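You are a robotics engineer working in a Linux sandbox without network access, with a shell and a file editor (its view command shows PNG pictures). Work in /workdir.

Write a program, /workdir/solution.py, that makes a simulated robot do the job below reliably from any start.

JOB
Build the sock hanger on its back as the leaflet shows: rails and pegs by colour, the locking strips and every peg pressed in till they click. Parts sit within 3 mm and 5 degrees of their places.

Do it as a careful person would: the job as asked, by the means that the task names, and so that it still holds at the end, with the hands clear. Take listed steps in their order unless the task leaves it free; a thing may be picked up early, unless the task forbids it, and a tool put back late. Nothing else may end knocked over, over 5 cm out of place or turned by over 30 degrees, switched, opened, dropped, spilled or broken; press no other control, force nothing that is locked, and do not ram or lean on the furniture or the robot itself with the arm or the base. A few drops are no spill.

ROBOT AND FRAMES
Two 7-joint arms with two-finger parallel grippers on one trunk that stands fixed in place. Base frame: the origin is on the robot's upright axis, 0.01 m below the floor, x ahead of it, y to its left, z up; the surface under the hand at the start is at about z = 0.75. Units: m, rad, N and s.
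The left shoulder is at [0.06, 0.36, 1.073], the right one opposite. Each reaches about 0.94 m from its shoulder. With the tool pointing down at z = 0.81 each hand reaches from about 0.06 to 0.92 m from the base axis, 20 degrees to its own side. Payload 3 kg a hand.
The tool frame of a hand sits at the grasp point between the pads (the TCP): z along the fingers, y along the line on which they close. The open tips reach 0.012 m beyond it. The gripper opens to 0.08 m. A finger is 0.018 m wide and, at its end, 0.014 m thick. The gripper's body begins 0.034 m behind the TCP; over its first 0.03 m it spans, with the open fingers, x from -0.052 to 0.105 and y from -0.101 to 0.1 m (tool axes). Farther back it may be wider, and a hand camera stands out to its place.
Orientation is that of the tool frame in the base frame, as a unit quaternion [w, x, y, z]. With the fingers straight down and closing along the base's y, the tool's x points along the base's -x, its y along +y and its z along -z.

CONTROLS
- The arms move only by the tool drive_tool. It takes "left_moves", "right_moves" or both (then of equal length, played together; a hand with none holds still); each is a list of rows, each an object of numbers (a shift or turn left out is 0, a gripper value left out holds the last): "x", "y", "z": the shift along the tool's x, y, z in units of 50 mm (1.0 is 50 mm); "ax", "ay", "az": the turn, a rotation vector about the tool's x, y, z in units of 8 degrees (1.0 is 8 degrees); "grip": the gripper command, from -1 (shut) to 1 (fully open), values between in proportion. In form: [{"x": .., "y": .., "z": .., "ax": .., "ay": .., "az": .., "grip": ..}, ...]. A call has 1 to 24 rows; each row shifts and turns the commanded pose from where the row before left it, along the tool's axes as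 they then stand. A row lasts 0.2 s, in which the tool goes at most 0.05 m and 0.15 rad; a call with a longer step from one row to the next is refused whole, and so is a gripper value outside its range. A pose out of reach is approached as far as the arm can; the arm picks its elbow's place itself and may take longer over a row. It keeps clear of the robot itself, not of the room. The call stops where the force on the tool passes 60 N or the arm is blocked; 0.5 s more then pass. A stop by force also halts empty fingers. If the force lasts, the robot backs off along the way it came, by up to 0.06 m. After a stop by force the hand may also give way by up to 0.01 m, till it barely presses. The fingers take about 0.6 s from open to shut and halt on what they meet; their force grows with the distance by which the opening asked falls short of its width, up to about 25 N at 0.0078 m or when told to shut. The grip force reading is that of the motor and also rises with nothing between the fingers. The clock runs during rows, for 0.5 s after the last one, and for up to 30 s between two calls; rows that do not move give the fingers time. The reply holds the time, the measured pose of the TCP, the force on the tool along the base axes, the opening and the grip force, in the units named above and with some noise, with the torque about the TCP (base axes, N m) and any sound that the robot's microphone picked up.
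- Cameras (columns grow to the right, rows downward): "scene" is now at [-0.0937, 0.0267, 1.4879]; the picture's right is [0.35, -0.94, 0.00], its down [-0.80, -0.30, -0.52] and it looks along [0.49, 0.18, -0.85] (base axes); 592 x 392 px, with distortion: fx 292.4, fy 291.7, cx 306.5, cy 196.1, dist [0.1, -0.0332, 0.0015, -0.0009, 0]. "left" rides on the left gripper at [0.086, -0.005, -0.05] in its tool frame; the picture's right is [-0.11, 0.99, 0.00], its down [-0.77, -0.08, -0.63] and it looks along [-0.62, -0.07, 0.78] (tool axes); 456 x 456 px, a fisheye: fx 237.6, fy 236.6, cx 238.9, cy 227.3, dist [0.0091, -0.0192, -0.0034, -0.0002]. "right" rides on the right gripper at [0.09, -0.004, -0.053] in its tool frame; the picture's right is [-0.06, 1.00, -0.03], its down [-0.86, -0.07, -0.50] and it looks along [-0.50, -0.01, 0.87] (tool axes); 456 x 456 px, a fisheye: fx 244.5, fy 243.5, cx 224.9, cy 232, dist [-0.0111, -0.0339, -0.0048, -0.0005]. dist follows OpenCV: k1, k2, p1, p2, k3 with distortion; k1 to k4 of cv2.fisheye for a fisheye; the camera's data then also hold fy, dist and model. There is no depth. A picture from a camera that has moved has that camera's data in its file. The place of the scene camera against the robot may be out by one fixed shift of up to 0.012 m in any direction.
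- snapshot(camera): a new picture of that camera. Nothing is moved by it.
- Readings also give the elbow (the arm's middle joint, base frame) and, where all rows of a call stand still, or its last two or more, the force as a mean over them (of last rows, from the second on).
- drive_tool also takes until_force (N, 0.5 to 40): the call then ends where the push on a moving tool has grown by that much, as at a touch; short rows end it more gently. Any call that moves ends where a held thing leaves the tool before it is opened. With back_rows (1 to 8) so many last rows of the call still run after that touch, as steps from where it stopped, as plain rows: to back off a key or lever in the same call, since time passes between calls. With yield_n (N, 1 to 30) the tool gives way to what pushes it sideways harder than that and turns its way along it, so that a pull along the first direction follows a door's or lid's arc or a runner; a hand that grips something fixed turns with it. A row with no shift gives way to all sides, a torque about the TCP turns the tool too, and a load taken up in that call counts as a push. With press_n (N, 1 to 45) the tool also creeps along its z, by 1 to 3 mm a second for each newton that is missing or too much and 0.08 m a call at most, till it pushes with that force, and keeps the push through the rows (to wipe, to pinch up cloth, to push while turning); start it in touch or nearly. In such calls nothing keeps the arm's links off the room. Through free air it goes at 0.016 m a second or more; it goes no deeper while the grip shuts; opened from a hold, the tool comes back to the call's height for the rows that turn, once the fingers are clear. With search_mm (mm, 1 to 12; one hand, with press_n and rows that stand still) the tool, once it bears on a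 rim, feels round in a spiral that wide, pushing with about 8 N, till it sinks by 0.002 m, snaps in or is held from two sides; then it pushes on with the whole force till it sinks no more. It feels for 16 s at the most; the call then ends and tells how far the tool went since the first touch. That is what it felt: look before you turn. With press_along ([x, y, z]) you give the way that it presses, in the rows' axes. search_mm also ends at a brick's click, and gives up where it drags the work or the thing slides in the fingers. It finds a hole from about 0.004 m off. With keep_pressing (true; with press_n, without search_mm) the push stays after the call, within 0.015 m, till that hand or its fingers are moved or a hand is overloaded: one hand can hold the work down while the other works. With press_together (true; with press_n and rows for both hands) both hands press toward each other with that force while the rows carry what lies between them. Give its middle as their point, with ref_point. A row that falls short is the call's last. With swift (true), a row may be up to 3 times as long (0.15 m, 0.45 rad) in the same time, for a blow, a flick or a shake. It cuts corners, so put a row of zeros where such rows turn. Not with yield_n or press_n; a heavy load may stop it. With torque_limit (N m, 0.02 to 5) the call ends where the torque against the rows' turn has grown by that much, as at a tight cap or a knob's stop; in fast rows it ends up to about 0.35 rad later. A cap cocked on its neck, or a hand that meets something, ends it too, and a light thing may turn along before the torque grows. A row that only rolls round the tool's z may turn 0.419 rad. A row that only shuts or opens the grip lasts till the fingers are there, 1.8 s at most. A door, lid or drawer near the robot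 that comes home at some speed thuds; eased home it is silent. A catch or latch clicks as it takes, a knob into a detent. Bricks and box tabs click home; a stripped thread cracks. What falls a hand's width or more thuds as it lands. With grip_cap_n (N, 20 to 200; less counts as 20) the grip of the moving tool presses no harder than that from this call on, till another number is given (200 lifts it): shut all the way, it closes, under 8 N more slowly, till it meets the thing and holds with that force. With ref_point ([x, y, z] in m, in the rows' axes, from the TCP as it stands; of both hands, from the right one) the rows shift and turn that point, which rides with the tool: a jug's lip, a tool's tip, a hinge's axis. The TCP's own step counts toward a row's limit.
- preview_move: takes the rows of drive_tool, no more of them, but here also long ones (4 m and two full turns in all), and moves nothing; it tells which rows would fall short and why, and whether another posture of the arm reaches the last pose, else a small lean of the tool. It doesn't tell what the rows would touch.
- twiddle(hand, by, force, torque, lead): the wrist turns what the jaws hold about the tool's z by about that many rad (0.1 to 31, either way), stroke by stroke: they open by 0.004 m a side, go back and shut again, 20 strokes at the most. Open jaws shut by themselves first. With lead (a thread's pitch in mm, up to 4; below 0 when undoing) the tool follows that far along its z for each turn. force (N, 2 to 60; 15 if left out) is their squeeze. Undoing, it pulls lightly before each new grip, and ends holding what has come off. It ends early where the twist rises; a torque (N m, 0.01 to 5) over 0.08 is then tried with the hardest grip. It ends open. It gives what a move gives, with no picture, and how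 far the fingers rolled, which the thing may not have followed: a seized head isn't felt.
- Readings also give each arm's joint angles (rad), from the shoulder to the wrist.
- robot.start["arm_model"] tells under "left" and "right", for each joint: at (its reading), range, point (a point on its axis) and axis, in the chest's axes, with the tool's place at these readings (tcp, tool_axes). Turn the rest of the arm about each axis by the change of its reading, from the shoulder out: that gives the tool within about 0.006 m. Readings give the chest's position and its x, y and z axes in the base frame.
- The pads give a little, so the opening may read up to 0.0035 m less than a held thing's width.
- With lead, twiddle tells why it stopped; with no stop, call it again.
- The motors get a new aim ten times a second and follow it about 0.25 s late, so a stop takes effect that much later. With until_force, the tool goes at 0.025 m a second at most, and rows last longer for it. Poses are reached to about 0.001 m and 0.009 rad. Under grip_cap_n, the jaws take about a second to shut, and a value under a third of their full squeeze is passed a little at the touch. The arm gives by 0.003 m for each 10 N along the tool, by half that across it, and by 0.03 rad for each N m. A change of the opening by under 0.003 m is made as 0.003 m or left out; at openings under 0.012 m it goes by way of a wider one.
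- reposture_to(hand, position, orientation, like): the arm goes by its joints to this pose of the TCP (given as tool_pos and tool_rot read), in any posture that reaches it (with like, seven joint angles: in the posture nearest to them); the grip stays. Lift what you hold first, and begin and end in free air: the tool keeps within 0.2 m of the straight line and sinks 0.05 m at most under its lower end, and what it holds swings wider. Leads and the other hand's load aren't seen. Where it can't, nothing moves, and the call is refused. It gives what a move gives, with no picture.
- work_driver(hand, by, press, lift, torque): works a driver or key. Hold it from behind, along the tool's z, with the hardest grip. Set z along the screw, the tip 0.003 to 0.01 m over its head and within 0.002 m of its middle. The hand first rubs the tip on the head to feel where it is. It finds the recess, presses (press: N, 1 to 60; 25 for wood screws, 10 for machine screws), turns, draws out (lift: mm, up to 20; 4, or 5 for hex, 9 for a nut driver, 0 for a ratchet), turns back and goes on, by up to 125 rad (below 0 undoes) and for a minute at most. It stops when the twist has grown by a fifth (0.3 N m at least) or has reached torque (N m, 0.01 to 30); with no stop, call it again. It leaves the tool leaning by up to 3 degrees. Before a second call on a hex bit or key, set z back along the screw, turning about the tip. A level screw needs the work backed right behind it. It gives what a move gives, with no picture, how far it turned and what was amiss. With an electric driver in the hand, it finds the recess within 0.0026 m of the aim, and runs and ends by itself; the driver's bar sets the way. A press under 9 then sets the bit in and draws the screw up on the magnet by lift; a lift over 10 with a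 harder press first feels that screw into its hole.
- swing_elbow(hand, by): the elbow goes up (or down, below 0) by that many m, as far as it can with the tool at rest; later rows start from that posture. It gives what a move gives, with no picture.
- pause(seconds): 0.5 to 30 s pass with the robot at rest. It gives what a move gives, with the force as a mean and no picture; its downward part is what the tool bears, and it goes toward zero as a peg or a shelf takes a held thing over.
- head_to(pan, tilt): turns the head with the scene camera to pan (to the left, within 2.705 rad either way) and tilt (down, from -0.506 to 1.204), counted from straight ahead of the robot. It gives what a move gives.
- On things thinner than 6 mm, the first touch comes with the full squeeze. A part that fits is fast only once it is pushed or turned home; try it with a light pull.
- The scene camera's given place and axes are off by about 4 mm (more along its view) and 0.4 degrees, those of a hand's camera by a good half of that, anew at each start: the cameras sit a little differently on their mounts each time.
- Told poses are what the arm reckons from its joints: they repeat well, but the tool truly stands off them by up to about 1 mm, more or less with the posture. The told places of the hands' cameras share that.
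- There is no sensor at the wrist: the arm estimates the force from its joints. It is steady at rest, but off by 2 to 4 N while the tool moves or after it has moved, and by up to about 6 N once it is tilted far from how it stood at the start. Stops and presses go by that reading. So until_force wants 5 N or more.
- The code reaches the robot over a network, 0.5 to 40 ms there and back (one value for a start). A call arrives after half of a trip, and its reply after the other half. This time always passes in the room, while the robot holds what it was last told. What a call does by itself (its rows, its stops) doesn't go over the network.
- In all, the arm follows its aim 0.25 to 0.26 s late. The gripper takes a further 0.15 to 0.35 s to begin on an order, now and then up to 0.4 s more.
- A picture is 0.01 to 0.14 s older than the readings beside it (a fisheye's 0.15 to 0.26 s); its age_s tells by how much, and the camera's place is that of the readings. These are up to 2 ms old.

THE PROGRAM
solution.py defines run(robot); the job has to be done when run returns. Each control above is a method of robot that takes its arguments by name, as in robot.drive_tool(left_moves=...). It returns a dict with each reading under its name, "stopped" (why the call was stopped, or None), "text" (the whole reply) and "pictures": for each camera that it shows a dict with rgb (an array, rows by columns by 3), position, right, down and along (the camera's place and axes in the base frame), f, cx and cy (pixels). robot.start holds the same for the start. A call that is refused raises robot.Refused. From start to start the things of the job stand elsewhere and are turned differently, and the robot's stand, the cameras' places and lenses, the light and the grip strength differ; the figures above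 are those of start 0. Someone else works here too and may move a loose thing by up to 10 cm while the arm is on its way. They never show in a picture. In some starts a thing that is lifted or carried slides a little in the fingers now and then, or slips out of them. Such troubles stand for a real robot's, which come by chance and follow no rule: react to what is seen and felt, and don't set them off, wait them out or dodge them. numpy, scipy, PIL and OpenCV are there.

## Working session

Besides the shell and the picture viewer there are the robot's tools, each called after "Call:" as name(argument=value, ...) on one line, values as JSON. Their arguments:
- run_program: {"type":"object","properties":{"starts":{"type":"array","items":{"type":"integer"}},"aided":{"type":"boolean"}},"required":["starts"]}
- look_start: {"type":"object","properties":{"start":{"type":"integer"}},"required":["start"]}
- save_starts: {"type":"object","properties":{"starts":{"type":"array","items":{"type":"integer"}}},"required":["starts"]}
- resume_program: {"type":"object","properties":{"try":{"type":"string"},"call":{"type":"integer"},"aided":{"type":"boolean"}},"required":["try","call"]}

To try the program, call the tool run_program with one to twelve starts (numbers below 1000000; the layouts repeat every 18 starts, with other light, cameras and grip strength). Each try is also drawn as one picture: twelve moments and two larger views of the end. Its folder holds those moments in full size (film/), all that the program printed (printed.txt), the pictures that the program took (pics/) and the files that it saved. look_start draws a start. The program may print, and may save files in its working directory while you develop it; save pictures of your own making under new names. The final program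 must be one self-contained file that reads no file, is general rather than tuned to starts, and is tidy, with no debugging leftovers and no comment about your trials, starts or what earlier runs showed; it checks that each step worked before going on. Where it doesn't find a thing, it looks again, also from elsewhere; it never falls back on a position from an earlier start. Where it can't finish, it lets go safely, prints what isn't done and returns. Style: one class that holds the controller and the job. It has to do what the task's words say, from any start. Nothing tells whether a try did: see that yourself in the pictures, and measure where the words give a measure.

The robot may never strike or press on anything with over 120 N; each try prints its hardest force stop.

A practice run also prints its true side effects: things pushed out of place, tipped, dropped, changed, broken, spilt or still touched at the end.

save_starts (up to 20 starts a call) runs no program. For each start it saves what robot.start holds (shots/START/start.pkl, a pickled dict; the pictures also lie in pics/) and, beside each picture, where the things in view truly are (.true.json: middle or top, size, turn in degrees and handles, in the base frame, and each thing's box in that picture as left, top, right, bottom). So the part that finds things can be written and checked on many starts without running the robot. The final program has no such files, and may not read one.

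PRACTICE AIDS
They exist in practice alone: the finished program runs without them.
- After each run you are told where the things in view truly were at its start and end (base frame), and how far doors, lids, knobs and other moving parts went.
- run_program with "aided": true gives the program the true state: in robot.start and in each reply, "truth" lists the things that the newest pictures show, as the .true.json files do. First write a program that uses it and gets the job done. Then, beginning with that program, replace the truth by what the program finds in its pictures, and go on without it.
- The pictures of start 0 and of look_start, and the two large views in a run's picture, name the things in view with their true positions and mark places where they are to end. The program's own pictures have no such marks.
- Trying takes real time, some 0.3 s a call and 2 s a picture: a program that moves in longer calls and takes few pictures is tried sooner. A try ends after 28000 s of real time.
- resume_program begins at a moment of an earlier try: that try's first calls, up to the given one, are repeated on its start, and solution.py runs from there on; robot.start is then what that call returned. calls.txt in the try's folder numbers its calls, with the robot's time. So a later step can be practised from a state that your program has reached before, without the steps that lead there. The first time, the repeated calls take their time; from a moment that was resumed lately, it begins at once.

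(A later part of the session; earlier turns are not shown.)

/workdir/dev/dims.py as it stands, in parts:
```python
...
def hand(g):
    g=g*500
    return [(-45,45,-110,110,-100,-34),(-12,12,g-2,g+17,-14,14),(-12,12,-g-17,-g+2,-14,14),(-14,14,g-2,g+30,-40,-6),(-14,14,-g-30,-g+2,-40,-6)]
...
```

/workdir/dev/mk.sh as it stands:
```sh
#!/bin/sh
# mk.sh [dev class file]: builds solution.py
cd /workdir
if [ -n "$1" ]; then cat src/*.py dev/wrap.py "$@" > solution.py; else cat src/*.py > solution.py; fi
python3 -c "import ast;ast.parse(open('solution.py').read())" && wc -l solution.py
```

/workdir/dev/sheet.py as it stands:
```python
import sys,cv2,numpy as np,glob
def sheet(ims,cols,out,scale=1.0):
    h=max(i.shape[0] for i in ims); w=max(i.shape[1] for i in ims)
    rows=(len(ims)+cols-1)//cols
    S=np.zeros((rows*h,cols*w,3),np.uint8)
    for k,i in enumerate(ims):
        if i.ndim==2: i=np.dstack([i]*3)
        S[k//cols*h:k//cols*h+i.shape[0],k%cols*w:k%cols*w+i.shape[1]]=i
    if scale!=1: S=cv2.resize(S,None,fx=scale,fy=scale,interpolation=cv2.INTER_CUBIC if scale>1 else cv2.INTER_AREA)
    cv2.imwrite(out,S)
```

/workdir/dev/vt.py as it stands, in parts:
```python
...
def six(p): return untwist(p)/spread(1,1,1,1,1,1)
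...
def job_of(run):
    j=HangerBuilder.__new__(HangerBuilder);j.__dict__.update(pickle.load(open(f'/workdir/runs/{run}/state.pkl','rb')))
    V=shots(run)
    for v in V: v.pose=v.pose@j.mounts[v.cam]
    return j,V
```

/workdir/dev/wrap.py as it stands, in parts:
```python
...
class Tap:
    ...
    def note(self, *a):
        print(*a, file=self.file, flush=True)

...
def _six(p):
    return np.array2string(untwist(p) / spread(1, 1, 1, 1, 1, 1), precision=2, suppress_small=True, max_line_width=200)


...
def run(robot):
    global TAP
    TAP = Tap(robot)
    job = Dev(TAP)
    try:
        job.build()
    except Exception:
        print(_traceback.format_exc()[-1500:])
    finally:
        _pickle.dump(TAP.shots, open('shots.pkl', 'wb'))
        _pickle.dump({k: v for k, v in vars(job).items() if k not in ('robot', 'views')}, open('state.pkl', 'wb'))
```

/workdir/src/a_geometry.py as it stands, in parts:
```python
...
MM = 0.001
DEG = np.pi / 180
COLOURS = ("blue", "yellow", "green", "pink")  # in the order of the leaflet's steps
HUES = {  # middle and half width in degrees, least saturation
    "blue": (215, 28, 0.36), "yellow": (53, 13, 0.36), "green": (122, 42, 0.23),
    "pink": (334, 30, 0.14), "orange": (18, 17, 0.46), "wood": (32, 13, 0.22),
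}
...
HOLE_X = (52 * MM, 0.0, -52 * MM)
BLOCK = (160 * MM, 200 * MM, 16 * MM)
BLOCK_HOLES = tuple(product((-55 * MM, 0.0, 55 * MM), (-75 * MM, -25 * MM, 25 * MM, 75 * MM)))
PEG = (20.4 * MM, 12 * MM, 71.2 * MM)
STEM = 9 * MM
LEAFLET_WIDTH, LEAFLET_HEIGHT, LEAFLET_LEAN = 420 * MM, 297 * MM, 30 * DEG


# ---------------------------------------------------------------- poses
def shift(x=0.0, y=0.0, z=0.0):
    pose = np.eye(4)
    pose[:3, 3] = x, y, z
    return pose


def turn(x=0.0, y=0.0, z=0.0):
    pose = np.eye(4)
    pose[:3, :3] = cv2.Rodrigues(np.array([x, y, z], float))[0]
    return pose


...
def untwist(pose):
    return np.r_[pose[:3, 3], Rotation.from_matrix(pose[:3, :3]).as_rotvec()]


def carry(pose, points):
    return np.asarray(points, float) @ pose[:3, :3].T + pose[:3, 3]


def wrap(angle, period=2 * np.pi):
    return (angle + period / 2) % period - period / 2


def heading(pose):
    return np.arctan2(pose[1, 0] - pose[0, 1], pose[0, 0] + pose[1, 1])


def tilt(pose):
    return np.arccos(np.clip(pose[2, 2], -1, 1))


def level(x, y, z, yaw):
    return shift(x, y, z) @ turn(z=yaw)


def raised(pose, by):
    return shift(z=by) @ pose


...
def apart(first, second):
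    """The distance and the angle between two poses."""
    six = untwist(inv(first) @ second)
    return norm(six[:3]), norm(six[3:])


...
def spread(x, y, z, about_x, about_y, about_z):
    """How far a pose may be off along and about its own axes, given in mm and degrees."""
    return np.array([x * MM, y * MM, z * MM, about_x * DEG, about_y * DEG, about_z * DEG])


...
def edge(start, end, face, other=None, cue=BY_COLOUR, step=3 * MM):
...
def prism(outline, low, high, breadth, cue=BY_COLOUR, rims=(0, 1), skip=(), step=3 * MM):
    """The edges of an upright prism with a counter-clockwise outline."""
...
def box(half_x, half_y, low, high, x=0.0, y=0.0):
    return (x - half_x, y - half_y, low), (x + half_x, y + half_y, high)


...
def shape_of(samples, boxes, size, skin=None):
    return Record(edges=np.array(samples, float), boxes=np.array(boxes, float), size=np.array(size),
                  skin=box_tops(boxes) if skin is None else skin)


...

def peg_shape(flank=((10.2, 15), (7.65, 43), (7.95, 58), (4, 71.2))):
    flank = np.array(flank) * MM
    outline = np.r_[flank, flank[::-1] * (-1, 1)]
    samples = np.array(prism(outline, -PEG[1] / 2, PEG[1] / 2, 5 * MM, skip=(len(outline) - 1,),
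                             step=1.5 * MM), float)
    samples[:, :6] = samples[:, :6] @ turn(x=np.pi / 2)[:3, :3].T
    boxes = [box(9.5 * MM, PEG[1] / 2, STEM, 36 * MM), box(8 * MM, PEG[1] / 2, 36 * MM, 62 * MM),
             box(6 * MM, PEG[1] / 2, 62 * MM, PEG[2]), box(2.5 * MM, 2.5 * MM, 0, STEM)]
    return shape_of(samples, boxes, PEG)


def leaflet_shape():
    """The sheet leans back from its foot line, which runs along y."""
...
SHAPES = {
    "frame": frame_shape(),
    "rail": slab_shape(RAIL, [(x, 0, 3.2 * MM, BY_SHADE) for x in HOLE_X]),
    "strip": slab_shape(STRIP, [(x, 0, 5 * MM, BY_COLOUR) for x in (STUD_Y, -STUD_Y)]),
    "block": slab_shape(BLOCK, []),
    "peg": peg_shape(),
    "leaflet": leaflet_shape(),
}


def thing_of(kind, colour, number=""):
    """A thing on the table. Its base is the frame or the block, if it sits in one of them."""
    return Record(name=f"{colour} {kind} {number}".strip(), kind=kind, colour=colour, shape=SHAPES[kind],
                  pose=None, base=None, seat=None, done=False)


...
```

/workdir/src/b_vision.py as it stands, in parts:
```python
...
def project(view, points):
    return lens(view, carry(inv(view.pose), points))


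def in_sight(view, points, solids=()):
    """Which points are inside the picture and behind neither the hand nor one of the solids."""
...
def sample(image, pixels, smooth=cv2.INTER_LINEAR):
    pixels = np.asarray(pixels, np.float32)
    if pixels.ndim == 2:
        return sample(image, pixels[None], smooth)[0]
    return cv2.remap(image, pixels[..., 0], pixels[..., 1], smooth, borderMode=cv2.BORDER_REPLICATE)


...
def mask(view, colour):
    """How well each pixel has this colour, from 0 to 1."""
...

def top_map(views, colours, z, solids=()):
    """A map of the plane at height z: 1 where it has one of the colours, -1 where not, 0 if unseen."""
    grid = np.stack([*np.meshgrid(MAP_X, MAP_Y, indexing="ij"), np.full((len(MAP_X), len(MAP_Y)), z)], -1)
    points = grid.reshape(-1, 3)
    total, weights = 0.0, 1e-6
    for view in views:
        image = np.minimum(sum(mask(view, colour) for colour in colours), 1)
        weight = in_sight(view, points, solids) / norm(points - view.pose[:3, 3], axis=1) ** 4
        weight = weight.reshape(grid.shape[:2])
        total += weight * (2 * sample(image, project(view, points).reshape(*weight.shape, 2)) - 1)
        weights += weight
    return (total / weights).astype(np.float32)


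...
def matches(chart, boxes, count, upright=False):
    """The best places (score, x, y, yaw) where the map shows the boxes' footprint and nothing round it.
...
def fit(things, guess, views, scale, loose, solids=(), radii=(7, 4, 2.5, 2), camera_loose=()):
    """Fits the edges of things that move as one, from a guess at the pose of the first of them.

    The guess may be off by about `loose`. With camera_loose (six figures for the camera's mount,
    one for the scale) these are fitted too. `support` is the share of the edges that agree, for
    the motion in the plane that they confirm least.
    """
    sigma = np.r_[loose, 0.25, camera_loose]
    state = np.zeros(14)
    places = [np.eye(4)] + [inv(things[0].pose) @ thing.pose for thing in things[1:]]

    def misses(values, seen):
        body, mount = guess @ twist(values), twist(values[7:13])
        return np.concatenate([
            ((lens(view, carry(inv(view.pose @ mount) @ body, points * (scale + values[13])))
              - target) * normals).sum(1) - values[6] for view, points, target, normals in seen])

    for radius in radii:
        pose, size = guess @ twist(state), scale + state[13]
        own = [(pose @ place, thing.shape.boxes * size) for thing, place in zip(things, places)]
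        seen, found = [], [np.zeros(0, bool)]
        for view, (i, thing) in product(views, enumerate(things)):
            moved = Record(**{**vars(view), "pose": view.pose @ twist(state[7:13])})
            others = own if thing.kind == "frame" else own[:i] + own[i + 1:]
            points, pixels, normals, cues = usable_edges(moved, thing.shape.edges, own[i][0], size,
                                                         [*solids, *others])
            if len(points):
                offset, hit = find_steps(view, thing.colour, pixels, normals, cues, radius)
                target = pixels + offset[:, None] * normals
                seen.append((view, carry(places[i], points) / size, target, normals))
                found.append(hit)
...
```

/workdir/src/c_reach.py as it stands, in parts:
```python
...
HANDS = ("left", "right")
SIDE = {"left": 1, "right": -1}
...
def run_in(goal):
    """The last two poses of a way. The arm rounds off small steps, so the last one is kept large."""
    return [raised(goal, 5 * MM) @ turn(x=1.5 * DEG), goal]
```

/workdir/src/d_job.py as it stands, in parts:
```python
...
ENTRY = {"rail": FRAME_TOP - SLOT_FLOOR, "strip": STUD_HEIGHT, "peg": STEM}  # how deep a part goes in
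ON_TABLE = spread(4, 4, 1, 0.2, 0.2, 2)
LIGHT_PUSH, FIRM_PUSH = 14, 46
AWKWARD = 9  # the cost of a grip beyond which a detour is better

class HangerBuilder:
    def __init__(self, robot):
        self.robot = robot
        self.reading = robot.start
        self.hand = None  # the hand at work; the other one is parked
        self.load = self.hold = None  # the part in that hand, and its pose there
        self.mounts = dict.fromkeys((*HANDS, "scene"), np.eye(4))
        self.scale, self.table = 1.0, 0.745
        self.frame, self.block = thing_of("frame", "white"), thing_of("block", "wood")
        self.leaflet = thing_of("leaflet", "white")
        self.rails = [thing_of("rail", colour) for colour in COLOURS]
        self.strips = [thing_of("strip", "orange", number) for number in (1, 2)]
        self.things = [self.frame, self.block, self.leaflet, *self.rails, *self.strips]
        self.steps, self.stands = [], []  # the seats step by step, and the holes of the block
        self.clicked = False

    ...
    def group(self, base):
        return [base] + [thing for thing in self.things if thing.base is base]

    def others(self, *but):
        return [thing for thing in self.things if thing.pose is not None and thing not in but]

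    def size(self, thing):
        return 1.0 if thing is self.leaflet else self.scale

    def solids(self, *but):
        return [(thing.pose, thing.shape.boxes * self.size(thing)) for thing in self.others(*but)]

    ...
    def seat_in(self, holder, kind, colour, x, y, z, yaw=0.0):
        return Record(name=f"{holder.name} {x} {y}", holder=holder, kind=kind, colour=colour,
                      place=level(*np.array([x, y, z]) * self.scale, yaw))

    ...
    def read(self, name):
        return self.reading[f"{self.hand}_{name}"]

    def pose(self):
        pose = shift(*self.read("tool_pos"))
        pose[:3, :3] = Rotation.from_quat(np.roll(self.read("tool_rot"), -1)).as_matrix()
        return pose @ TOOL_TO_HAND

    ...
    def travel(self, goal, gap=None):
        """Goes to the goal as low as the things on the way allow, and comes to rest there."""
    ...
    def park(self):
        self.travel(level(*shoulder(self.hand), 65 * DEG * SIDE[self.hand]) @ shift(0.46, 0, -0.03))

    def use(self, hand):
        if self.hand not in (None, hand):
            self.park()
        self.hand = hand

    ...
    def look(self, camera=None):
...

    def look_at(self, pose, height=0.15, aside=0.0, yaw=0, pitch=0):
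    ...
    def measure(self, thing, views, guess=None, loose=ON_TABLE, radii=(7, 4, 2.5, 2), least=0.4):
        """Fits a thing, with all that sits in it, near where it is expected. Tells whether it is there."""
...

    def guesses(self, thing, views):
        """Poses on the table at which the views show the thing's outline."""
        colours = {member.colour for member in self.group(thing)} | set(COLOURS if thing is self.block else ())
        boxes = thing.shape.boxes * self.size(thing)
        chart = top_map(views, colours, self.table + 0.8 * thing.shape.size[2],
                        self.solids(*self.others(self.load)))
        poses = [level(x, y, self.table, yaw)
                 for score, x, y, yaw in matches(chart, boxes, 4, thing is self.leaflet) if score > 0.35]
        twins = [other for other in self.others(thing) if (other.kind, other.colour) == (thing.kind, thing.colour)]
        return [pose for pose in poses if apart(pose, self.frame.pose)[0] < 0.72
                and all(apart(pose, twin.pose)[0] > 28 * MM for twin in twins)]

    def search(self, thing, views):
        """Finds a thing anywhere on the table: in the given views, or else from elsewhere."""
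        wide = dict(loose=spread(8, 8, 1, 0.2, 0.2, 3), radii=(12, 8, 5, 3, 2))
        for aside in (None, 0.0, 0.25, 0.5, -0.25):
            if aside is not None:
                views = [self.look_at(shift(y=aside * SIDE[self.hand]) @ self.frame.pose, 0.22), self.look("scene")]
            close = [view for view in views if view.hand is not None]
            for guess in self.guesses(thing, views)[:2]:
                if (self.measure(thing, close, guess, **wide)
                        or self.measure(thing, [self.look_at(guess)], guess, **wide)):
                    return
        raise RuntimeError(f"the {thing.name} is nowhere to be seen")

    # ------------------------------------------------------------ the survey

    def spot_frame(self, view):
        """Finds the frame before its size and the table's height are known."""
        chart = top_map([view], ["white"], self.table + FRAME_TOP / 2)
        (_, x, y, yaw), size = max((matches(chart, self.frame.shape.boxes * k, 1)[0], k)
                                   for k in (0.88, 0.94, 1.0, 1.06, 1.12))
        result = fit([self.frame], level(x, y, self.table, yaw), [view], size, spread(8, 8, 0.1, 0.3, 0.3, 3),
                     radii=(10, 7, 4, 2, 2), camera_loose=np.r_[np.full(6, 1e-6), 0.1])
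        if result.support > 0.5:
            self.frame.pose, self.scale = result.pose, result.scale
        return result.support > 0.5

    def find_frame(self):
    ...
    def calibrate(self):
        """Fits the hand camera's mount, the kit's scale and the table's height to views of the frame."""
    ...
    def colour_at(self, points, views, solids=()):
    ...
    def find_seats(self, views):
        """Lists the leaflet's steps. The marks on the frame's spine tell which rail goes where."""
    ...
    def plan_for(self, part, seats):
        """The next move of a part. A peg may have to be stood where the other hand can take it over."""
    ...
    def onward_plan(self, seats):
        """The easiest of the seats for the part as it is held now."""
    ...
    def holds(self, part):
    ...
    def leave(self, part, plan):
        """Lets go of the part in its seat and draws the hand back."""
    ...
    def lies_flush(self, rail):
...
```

```bash
cd /workdir && cp -r src tmp/src_v1 && python3 - <<'EOF'
import re
def sub(f,a,b,cnt=1):
    s=open(f).read(); assert s.count(a)>=1,(f,a); assert cnt==0 or s.count(a)==cnt,(f,a,s.count(a)); open(f,'w').write(s.replace(a,b))
A,B,D='src/a_geometry.py','src/b_vision.py','src/d_job.py'
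sub(A,'"yellow": (53, 13, 0.36)','"yellow": (55, 14, 0.36)')
sub(A,'"orange": (18, 17, 0.46), "wood": (32, 13, 0.22)','"orange": (27, 15, 0.46), "wood": (33, 14, 0.22)')
sub(A,'LEAFLET_WIDTH, LEAFLET_HEIGHT, LEAFLET_LEAN = 420 * MM, 297 * MM, 30 * DEG\n','LEAFLET_WIDTH, LEAFLET_HEIGHT, LEAFLET_LEAN = 420 * MM, 297 * MM, 30 * DEG\nTIN = (200 * MM, 200 * MM, 85 * MM)\n')
sub(A,'''    "leaflet": leaflet_shape(),
''','''    "leaflet": leaflet_shape(),
    "tin": shape_of([], [box(TIN[0] * x, TIN[1] * y, 0, TIN[2]) for x, y in ((0.5, 0.2), (0.38, 0.38), (0.2, 0.5))], TIN),
''')
sub(B,'''def top_map(views, colours, z, solids=()):
    """A map of the plane at height z: 1 where it has one of the colours, -1 where not, 0 if unseen."""''',
'''def top_map(views, colours, z, solids=(), neutral=()):
    """A map of the plane at height z: 1 where it has one of the colours, -1 where not.

    It is 0 where the plane is unseen or has a neutral colour.
    """''')
sub(B,'''        image = np.minimum(sum(mask(view, colour) for colour in colours), 1)
''','''        image, blank = (np.minimum(sum(mask(view, colour) for colour in some), 1) for some in (colours, neutral))
''')
sub(B,'''weight * (2 * sample(image, project(view, points).reshape(*weight.shape, 2)) - 1)''','''weight * sample(np.float32((2 * image - 1) * (1 - blank)), project(view, points).reshape(*weight.shape, 2))''')
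EOF
cat > tmp/l6.py <<'EOF'
exec(open('/workdir/dev/vt.py').read())
# bottom profile of held pegs in the peg's frame: z at which the silhouette ends, on the plane x = -10.2
for run in ['015_start31','015_start35']:
    j,V=job_of(run);prev=''
    for i,v in enumerate(V):
        if v.tag.startswith('line') and 'peg' in v.tag and prev.startswith('take'):
            c=v.tag.split()[1]
            peg=thing_of('peg',c)
            rs=[]
            for tip in (41,48):
                g=v.hand@shift(z=-(tip*j.scale+12)*MM);peg.pose=g
                rs.append(fit([peg],g,[v],j.scale,spread(.3,.7,2,.4,.3,2),radii=(6,3,2,2)))
            r=max(rs,key=lambda r:r.share);out=[]
            for y in (-5.2,-4,-3,-1.5,0,1.5,3,4,5.2):
                zs=np.arange(25,0,-.1);P=carry(r.pose,np.c_[0*zs-10.2,0*zs+y,zs]*MM*j.scale)
                m=sample(v.rgb,project(v,P),cv2.INTER_CUBIC);d=norm(m-m[-1],axis=1);out.append(zs[np.argmax(d<d[0]/2)])
            print(run[-2:],i,c,'%.2f'%r.share,np.round(out,1),carry(inv(r.pose),v.pose[:3,3])*1000/j.scale)
        prev=v.tag
EOF
python3 tmp/l6.py
```

```text
31 53 blue 0.91 [3.2 3.3 3.2 3.1 3.1 3.  3.2 3.2 3.3] [-96.13  -1.92 105.75]
31 58 blue 0.90 [4.4 4.4 4.4 4.4 4.5 4.8 4.7 4.7 4.7] [-96.02   0.21 112.94]
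31 62 blue 0.87 [6.4 6.4 6.3 6.4 6.2 6.2 6.3 6.3 6.1] [-96.06   0.16 112.99]
31 65 yellow 0.83 [15.7 14.8 13.7 10.7 10.1 10.5 13.6 14.9 15.3] [-96.18  -0.91 102.29]
31 69 yellow 0.81 [0.8 0.8 0.8 0.7 0.7 0.8 0.7 0.7 0.6] [-96.34   0.43 104.7 ]
31 73 yellow 0.81 [6.2 6.2 6.3 6.3 6.1 6.  6.1 6.  5.9] [-88.56  -5.28 105.24]
31 76 green 0.88 [8.  8.  8.  7.9 7.8 7.8 7.8 7.7 7.8] [-88.66  -5.4  107.09]
31 79 green 0.86 [ 8.7 12.7 11.4 13.  14.7  5.3 10.3  9.9 10. ] [-88.59  -5.59 106.68]
31 83 green 0.77 [14.6 14.4 11.2 15.  15.2 13.4  9.9 10.  10.1] [-88.57  -6.16 107.59]
31 86 pink 0.86 [7.5 7.4 7.5 7.4 7.4 7.6 7.7 7.7 7.8] [-88.6   -5.63 106.56]
31 91 pink 0.86 [8.3 8.2 8.1 8.2 8.1 8.1 8.1 8.  8.1] [-88.55  -6.09 105.56]
31 94 pink 0.79 [19.2 18.  17.7 18.1 18.4  1.3 14.6 16.8 17.5] [-88.98  -5.54 109.04]
35 44 blue 0.93 [6.9 6.9 6.9 6.9 7.  6.9 6.9 6.9 6.9] [-90.15   1.53 102.2 ]
35 49 blue 0.88 [5.2 5.3 5.3 5.3 5.2 5.2 5.2 5.2 5.2] [-90.08   1.3  102.03]
35 52 blue 0.85 [ 8.4  8.8 17.  16.9 16.9 16.6 16.7 16.4  8.4] [-90.12   0.25 101.  ]
35 55 yellow 0.90 [6.2 6.1 6.2 6.1 6.1 6.1 5.7 5.8 5.7] [-90.13   1.24 101.1 ]
35 59 yellow 0.91 [ 9.6  9.6  9.7  9.7 10.3 10.  10.   9.8 10.1] [-86.6    5.16 106.16]
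35 62 yellow 0.86 [ 0.6  0.7 15.  15.7 15.8 15.7 16.2 11.4  3.9] [-86.36   3.99 103.79]
35 65 green 0.89 [10.5 10.4 10.4 10.3 10.4 10.3 10.3 10.2 10.4] [-86.48   4.74 106.55]
35 69 green 0.76 [7.8 7.7 7.9 7.8 8.  7.9 7.9 7.9 7.9] [-86.74   4.84 104.76]
35 72 green 0.81 [ 3.  16.2 15.5  0.4 15.9 16.1 16.4 16.6  2.8] [-86.41   4.76 106.04]
35 75 pink 0.96 [14.2 14.4 14.3 14.2 14.3 14.2 14.  13.9 13.9] [-86.26   4.89 109.72]
35 78 pink 0.92 [15.1 14.9 15.6 15.7 15.7 15.6 15.6 15.7 16.1] [-86.34   4.11 106.58]
35 81 pink 0.80 [15.  14.6 14.5 15.  14.7 14.6 15.  15.1 15.1] [-86.3    3.89 105.38]
```

```bash
cd /workdir && cat > dev/ed.py <<'EOF'
import re
A,B,C,D='/workdir/src/a_geometry.py','/workdir/src/b_vision.py','/workdir/src/c_reach.py','/workdir/src/d_job.py'
def sub(f,a,b,cnt=1):
    s=open(f).read(); assert s.count(a)>=1,(f,a); assert cnt==0 or s.count(a)==cnt,(f,a,s.count(a)); open(f,'w').write(s.replace(a,b))
def method(name,new,f=D,indent='    '):
    s=open(f).read()
    m=re.search(r'^%sdef %s\(.*?\n(?=\n+(?:%s)?\S|\Z)'%(indent,name,indent),s,re.S|re.M); assert m,name
    open(f,'w').write(s[:m.start()]+new.lstrip('\n')+s[m.end():] if new else s[:m.start()]+s[m.end():].lstrip('\n'))
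def func(f,name,new): method(name,new,f,'')
EOF
python3 - <<'EOF'
exec(open('/workdir/dev/ed.py').read())
func(A,'peg_shape','''
def peg_shape():
    flank, half = np.array([(10.2, 15), (7.65, 43), (7.95, 58), (4, 71.2)]) * MM, PEG[1] / 2
    outline = np.r_[flank, flank[::-1] * (-1, 1)]
    samples = np.array(prism(outline, -half, half, 5 * MM, skip=(len(outline) - 1,), step=1.5 * MM), float)
    samples[:, :6] = samples[:, :6] @ turn(x=np.pi / 2)[:3, :3].T
    samples = list(samples[samples[:, 0, 2] > flank[0, 1] + 0.1 * MM])
    for side, (x, y, z) in product((1, -1), ((10.2, 5, 15), (10.2, -5, 15), (2.5, 0, 1.7))):
        samples += edge(np.array([side * x, y - 0.3, z]) * MM, np.array([side * x, y + 0.3, z]) * MM,
                        ((side, 0, 0), (0, 0, 8 * MM)))
    boxes = [box(9.5 * MM, half, STEM, 36 * MM), box(8 * MM, half, 36 * MM, 62 * MM),
             box(6 * MM, half, 62 * MM, PEG[2]), box(2.5 * MM, 2.5 * MM, 0, STEM)]
    return shape_of(samples, boxes, PEG)
''')
sub(B,'''            moved = Record(**{**vars(view)''','''            if i and thing.kind == "peg":
                continue
            moved = Record(**{**vars(view)''')
sub(B,'''    the motion in the plane that they confirm least.
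''','''    the motion in the plane that they confirm least. Pegs that ride along only hide things.
''')
sub(D,'''        self.leaflet = thing_of("leaflet", "white")
''','''        self.leaflet, self.tin = thing_of("leaflet", "white"), thing_of("tin", "blue")
''')
sub(D,'self.block, self.leaflet, *self.rails','self.block, self.leaflet, self.tin, *self.rails')
sub(D,'1.0 if thing is self.leaflet else','1.0 if thing in (self.leaflet, self.tin) else')
sub(D,'''LIGHT_PUSH, FIRM_PUSH = 14, 46
''','''NUDGES = ((0, 0), (2, 0), (-2, 0), (0, 1.5), (0, -1.5))  # in mm, for a part that catches on its seat's rim
LOOK_HEIGHT = 50 * MM
LIGHT_PUSH, FIRM_PUSH = 14, 46
GENTLE_GRIP, FULL_GRIP = 25, 200
''')
method('guesses','''
    def guesses(self, thing, views):
        """Poses on the table at which the views show the thing's outline."""
        colours = {thing.colour} | {member.colour for member in self.group(thing) if member.kind == "strip"}
        chart = top_map(views, colours, self.table + 0.7 * thing.shape.size[2], self.solids(*self.others(self.load)),
                        COLOURS if thing in (self.frame, self.block) else ())
        before = 0.0 if thing.pose is None else heading(thing.pose)
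        poses = [level(x, y, self.table, before + wrap(yaw - before, np.pi)) for score, x, y, yaw
                 in matches(chart, thing.shape.boxes * self.size(thing), 4, thing is self.leaflet) if score > 0.35]
        twins = [other for other in self.others(thing) if (other.kind, other.colour) == (thing.kind, thing.colour)]
        return [pose for pose in poses if apart(pose, self.frame.pose)[0] < (0.9 if thing is self.tin else 0.72)
                and all(apart(pose, twin.pose)[0] > 28 * MM for twin in twins)]
''')
method('search','''
    def search(self, thing, views):
        """Finds a thing anywhere on the table. The views grow by those that this takes."""
        elsewhere, visited = [0.0, 0.25, 0.5, -0.25], []

        def overlooked(pose):
            skin = carry(pose, thing.shape.skin[::5] * self.size(thing))
            return (any(apart(pose, place)[0] < 40 * MM for place in visited)
                    or any(in_sight(view, skin).mean() > 0.85 and apart(view.pose, pose)[0] < 0.4 for view in views))

        while len(visited) < 8:
            for guess in self.guesses(thing, views)[:2]:
                if not overlooked(guess):
                    visited.append(guess)
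                    views.append(self.look_at(guess))
                    break
                if self.measure(thing, [view for view in views if view.hand is not None], guess,
                                spread(8, 8, 1, 0.2, 0.2, 3), (12, 8, 5, 3, 2)):
                    return
            else:
                if not elsewhere:
                    break
                place = shift(y=elsewhere.pop(0) * SIDE[self.hand]) @ self.frame.pose
                views += [self.look_at(place, 0.22), self.look("scene")]
        raise RuntimeError(f"the {thing.name} is nowhere to be seen")
''')
EOF
grep -n "in (self\.\|not in but\|thing in self" src/d_job.py | head -20
```

```text
38:        return [base] + [thing for thing in self.things if thing.base is base]
41:        return [thing for thing in self.things if thing.pose is not None and thing not in but]
44:        return 1.0 if thing in (self.leaflet, self.tin) else self.scale
47:        return [(thing.pose, thing.shape.boxes * self.size(thing)) for thing in self.others(*but)]
51:                                                    for thing in self.others(*but)])
63:        return [seat for seat in seats if all(thing.seat is not seat for thing in self.things)]
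155:                        COLOURS if thing in (self.frame, self.block) else ())
273:        for thing in (self.leaflet, *self.rails, *self.strips):
```

```bash
cd /workdir && python3 - <<'EOF'
exec(open('/workdir/dev/ed.py').read())
method('find_pegs','''
    def pegs_in_block(self, views):
        solids = [(self.block.pose @ stand.place, SHAPES["peg"].boxes * self.scale) for stand in self.stands]
        for i, stand in enumerate(self.stands):
            pose, around = solids[i][0], solids[:i] + solids[i + 1:]
            colour = self.colour_at(carry(pose, [(0, 0, z * MM) for z in range(42, 63, 4)]), views, around)
            if colour:
                peg = thing_of("peg", colour, i + 1)
                peg.base, peg.seat, peg.pose = self.block, stand, max(
                    (fit([peg], pose @ turn(z=yaw * DEG), views, self.scale, spread(0.2, 0.2, 0.1, 0.1, 0.1, 15),
                         around, (3, 2, 2)) for yaw in range(0, 180, 30)), key=lambda result: result.share).pose
                yield peg

    def find_pegs(self, views):
        self.stands = [self.seat_in(self.block, "peg", None, x, y, BLOCK[2] - STEM) for x, y in BLOCK_HOLES]
        for turned in (0, 20, -20):
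            self.search(self.block, views)
            views = [self.look_at(self.block.pose, 0.17, 0, yaw + turned, abs(yaw) / 5) for yaw in (52, 0, -52)]
            pegs = list(self.pegs_in_block(views)) if self.measure(self.block, views) else []
            if sorted(peg.colour for peg in pegs) == sorted(COLOURS * len(HOLE_X)):
                self.things += pegs
                return
        raise RuntimeError("the pegs can't be made out")
''')
method('survey','''
    def survey(self):
        for hand in HANDS:
            self.use(hand)
        self.park()
        self.find_frame()
        overview = self.look("scene")
        self.find_pegs([overview, *self.calibrate()])
        self.tin.pose = next(iter(self.guesses(self.tin, [overview])), None)
        self.use("left")
        views = [self.look("scene"), *self.calibrate()]
        self.find_seats(views[1:])
        views += [self.look_at(shift(0.03, aside) @ self.frame.pose, 0.19) for aside in (0.26, 0.48)]
        for thing in (self.leaflet, *self.rails, *self.strips):
            self.search(thing, views)
''')
method('take','''
    def take(self, part, plan):
        """Grips the part and lifts it. Tells whether it is in the hand."""
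        expected = part.pose
        self.use(plan.hand)
        self.travel(part.pose @ plan.grasp @ shift(z=LOOK_HEIGHT), plan.gap)
        views = [self.look()]
        if not self.measure(part.base or part, views):
            self.search(part.base or part, views)
            return False
        if np.any(np.array(apart(part.pose, expected)) > (6 * MM, 5 * DEG)):
            return False
        grasp = part.pose @ plan.grasp
        self.drive(run_in(grasp @ shift(z=38 * MM)))
        if not self.drive([grasp], until_force=12):
            self.drive(gap=0.0, grip_cap_n=GENTLE_GRIP if part.kind == "peg" else FULL_GRIP)
            if self.holds(part):
                self.load, self.hold, part.base, part.seat = part, inv(self.pose()) @ part.pose, None, None
                self.drive([raised(self.pose(), 16 * MM)], stride=6 * MM)
                if part.kind == "peg":
                    self.drive(gap=0.0, grip_cap_n=FULL_GRIP)
                return True
            self.drive(gap=plan.gap)
        self.drive([grasp @ shift(z=LOOK_HEIGHT)])
        return False

    def check_hold(self, part, views):
        """Measures the part in the fingers. A shift between the pads counts only where it is plain to see."""
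        snug, slid = (fit([part], part.pose, views, self.scale, spread(play, 0.7, play, 0.4, play, 1), (), (10, 6, 3, 2, 2))
                      for play in (0.1, 5))
        moved = np.any(np.array(apart(snug.pose, slid.pose)) > (2 * MM, 1.5 * DEG)) and slid.share > snug.share + 0.05
        part.pose = (slid if moved else snug).pose
        self.hold = inv(self.pose()) @ part.pose

    def home(self, plan):
        """The hand's pose with its load in the seat."""
        return plan.seat.holder.pose @ plan.seat.place @ plan.turned @ inv(self.hold)
''')
method('line_up','''
    def line_up(self, part, plan):
        """Brings the held part over its seat, and measures both in one picture."""
        holder, aside = plan.seat.holder, 18 * MM * (part.kind == "peg")
        self.travel(raised(self.home(plan), LOOK_HEIGHT) @ shift(y=aside))
        if self.holds(part):
            views = [self.look()]
            self.check_hold(part, views)
            if not self.measure(holder.base or holder, views):
                self.search(holder.base or holder, views)
            elif holder.base:
                self.measure(holder, views, loose=spread(0.5, 0.5, 0.2, 0.1, 0.1, 0.3), radii=(3, 2))
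''')
method('push_in','''
    def push_in(self, part, home, limit):
        """Lowers the part and pushes it straight in, then takes the push off. Returns how high it stayed.

        The arm gives way sideways under load, so every step also steers it back over the seat.
        """
        self.drive([raised(home, -2 * MM)], until_force=7)
        aim = self.pose()
        for _ in range(30):
            height, push = self.pose()[2, 3] - home[2, 3], self.read("wrist_force")[2]
            if part.kind == "peg" and height > 3 * MM and push > 7:
                limit = FIRM_PUSH
            if self.clicked or push > limit or height < -8 * MM:
                break
            goal = raised(home, height - 2.5 * MM)
            aim = goal @ inv(self.pose()) @ aim
            self.drive([goal], still=1)
        self.drive([self.pose() @ inv(aim) @ self.pose()], stride=6 * MM)
        return self.pose()[2, 3] - home[2, 3]

    def insert(self, part, plan, limit):
        """Sets the held part in its seat, feeling round if it catches on the rim. Tells whether it went in."""
        self.clicked = False
        self.line_up(part, plan)
        for x, y in NUDGES:
            home = self.home(plan) @ self.hold @ shift(x * MM, y * MM) @ inv(self.hold)
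            above = raised(home, ENTRY[part.kind] * self.scale + 4 * MM)
            if x or y:
                self.drive(run_in(above), stride=8 * MM)
            elif self.holds(part):
                self.travel(above)
            if not self.holds(part):
                break
            if self.push_in(part, home, limit) < 3 * MM or self.clicked:
                return True
        return False
''')
method('install','''
    def install(self, part, seats):
        """Puts a part into one of the seats. Where it sits loose without a click, the next seat is tried."""
        untried, firm = list(seats), part.kind == "strip"
        for _ in range(14):
            if not self.load:
                plan = self.plan_for(part, untried)
                if not self.take(part, plan):
                    continue
            firm |= part.kind == "peg" and all(seat is plan.seat for seat in untried)
            inside = self.insert(part, plan, FIRM_PUSH if firm else LIGHT_PUSH)
            if not self.holds(part):
                self.find_again(part)
            elif self.clicked or (inside and part.kind == "rail"):
                self.leave(part, plan)
                part.done = part.kind != "rail" or self.lies_flush(part)
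                if part.done:
                    return
                self.find_again(part)
            else:
                if inside:
                    untried = [seat for seat in untried if seat is not plan.seat] or list(seats)
                onward = self.onward_plan(untried) if inside else plan
                if inside and onward.cost > AWKWARD / 3:
                    self.leave(part, plan)
                else:
                    self.drive([raised(self.pose(), ENTRY[part.kind] + 8 * MM)], stride=6 * MM)
                    plan = onward
        raise RuntimeError(f"the {part.name} won't go home")
''')
EOF
cat > dev/x_log.py <<'EOF'


class Dev(HangerBuilder):
    def build(self):
        self.log, self.ref, self.seen = [], None, {}
        try:
            super().build()
        finally:
            try:
                T = self.robot.snapshot(camera='scene').get('truth') or []
                self.log.append(' tilts ' + ''.join('%d,' % t['tilt'] for t in T if t['tilt'] > 1))
            except Exception as e:
                print(e)
            print('s%.3f G%d' % (self.scale, getattr(self, 'gmax', 0)), ''.join(self.log))
    def drive(self, *a, **k):
        r = super().drive(*a, **k)
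        self.gmax = max(getattr(self, 'gmax', 0), self.read('grasp_force'))
        T = self.reading.get('truth') or []
        if self.load and self.load.kind != 'strip':
            C = [t for t in T if t['name'].startswith(self.load.colour) and t['name'].endswith(self.load.kind)]
            mid = self.load.pose @ shift(z=self.load.shape.size[2] / 2 * self.scale)
            if C:
                t = min(C, key=lambda t: norm(np.array(t['centre']) - mid[:3, 3]))
                e = carry(inv(mid), t['centre']) * 1000
                if norm(e) < 35:
                    TAP.note('        true-believed', np.round(e, 1), 'tilt', t['tilt'], '/ %.1f' % (tilt(self.load.pose) / DEG))
                    p = carry(inv(self.pose()), t['centre']) * 1000
                    if self.ref is None: self.ref = p
                    elif norm(p - self.ref) > 2.6:
                        self.log.append('{slid@%d %.0f %.0f t%d}' % (TAP.n, *(p - self.ref)[::2], t['tilt'])); self.ref = p
        if not self.load: self.ref = None
        if self.reading.get('heard') and 'snap' not in str(self.reading['heard']): self.log.append('<%s@%d>' % (self.reading['heard'], TAP.n))
        return r
    def install(self, part, seats):
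        TAP.note('==', part.name); self.log.append(' ' + part.colour[0] + part.kind[0].upper())
        super().install(part, seats)
    def take(self, part, plan):
        TAP.note('-- take', part.name, plan.hand, '%.2f' % plan.cost, _six(plan.grasp), 'gap %.1f' % (plan.gap * 1000), 'to', plan.seat.holder.name, _six(plan.seat.place)); TAP.tag = 'take ' + part.name
        r = super().take(part, plan)
        self.log.append((plan.hand[0] if r else '?') + ('[c%d]' % plan.cost if plan.cost > 9 else ''))
        return r
    def line_up(self, part, plan, *a):
        TAP.tag = 'line ' + part.name
        h0 = self.hold
        r = super().line_up(part, plan, *a)
        TAP.note('   hold changed', _six(inv(h0) @ self.hold))
        d = untwist(inv(h0) @ self.hold) / spread(1, 1, 1, 1, 1, 1)
        if max(abs(d[::2])) > 1.4: self.log.append('(h %.0f %.0f p%.0f)' % tuple(d[::2]))
        return r
    def push_in(self, part, home, *a):
        r = super().push_in(part, home, *a); TAP.tag = 'after ' + part.name
        TAP.note('   pushed', part.name, '%.1f' % (r * 1000), self.clicked)
        self.log.append('!' if self.clicked else '.' if r < .003 else '^')
        return r
    def search(self, thing, views):
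        TAP.note('-- search', thing.name)
        if len(self.log): self.log.append('(search %s@%d)' % (thing.name, TAP.n))
        return super().search(thing, views)
    def find_again(self, part, *a):
        TAP.note('-- LOST', part.name); self.log.append('(LOST@%d)' % TAP.n); TAP.tag = 'lost ' + part.name
        self.look(); self.look('scene')
        return super().find_again(part, *a)
EOF
sed -i 's/print(_traceback.format_exc()\[-1500:\])/print(_traceback.format_exc()[-400:])/' dev/wrap.py
cat > tmp/l7.py <<'EOF'
exec(open('/workdir/dev/vt.py').read())
for run in ['015_start31','015_start33','015_start35','015_start34']:
    j,V=job_of(run); j.load=None
    j.tin=thing_of('tin','blue'); old=j.block.pose; j.things=[j.frame,j.block,j.tin]; j.block.pose=None
    print(run,[v.cam[0] for v in V[:14]])
    print(' tin',[six(p) for p in j.guesses(j.tin,[V[1]])])
    print(' block',six(old),[six(p) for p in j.guesses(j.block,V[1:8])],[six(p) for p in j.guesses(j.block,V[1:2])])
EOF
python3 tmp/l7.py; sh dev/mk.sh dev/x_log.py
```

```text
015_start31 ['s', 's', 'r', 'r', 'r', 'r', 'r', 'r', 'r', 'r', 'r', 's', 'l', 'l']
 tin [array([912.  , 736.  , 730.87,   0.  ,   0.  , -40.  ]), array([816.  , 667.  , 730.87,   0.  ,   0.  , -17.5 ])]
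 block [ 648.15 -135.75  730.29   -0.27   -0.05  -10.58] [array([ 648.  , -137.  ,  730.87,    0.  ,    0.  ,  -12.5 ]), array([495.  , 475.  , 730.87,   0.  ,   0.  , -80.  ])] [array([ 648.  , -119.  ,  730.87,    0.  ,    0.  ,   82.5 ]), array([480.  , 481.  , 730.87,   0.  ,   0.  , -77.5 ]), array([ 633.  , -203.  ,  730.87,    0.  ,    0.  ,   75.  ])]
015_start33 ['s', 's', 'r', 'r', 'r', 'r', 'r', 'r', 'r', 'r', 'r', 'r', 's', 'l']
 tin [array([933.  , 847.  , 738.08,   0.  ,   0.  , -40.  ]), array([822.  , 754.  , 738.08,   0.  ,   0.  ,  -2.5 ])]
 block [593.26 -69.7  739.36   0.05  -0.13  11.17] [array([591.  , -62.  , 738.08,   0.  ,   0.  ,  10.  ]), array([420.  , 940.  , 738.08,   0.  ,   0.  , -72.5 ]), array([516.  , 577.  , 738.08,   0.  ,   0.  , -82.5 ])] [array([582.  , -71.  , 738.08,   0.  ,   0.  ,  10.  ])]
015_start35 ['s', 's', 'r', 'r', 'r', 'r', 'r', 'r', 'r', 'r', 'r', 's', 'l', 'l']
 tin [array([912.  , 541.  , 743.17,   0.  ,   0.  , -25.  ]), array([816.  , 463.  , 743.17,   0.  ,   0.  , -57.5 ])]
 block [ 510.24 -294.34  743.02    0.11   -0.03   23.24] [array([ 510.  , -290.  ,  743.17,    0.  ,    0.  ,   27.5 ]), array([552.  , 328.  , 743.17,   0.  ,   0.  , -87.5 ])] [array([ 504.  , -263.  ,  743.17,    0.  ,    0.  ,  -65.  ]), array([ 543.  , -344.  ,  743.17,    0.  ,    0.  ,  -60.  ])]
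015_start34 ['s', 's', 'r', 'r', 'r', 'r', 'r', 'r', 'r', 'r', 'r', 's', 'r', 'r']
 tin [array([837.  , 796.  , 748.32,   0.  ,   0.  ,  -2.5 ]), array([723.  , 718.  , 748.32,   0.  ,   0.  , -47.5 ])]
 block [ 521.97 -146.09  748.44    0.01   -0.01  -68.09] [array([ 537.  , -155.  ,  748.32,    0.  ,    0.  ,   17.5 ])] [array([ 540.  , -128.  ,  748.32,    0.  ,    0.  ,  -67.5 ])]
1219 solution.py
```

```bash
cd /workdir && sed -i 's/^TIN = (200 \* MM, 200 \* MM, 85 \* MM)/TIN = (210 * MM, 210 * MM, 110 * MM)/' src/a_geometry.py && python3 tmp/l7.py | grep tin | cut -c1-60; sh dev/mk.sh dev/x_log.py
```

```text
 tin [array([879.  , 709.  , 730.87,   0.  ,   0.  , -20.  ]
 tin [array([903.  , 820.  , 738.08,   0.  ,   0.  ,  -5.  ]
 tin [array([882.  , 523.  , 743.17,   0.  ,   0.  ,  -5.  ]
 tin [array([804.  , 772.  , 748.32,   0.  ,   0.  , -10.  ]
1219 solution.py
```

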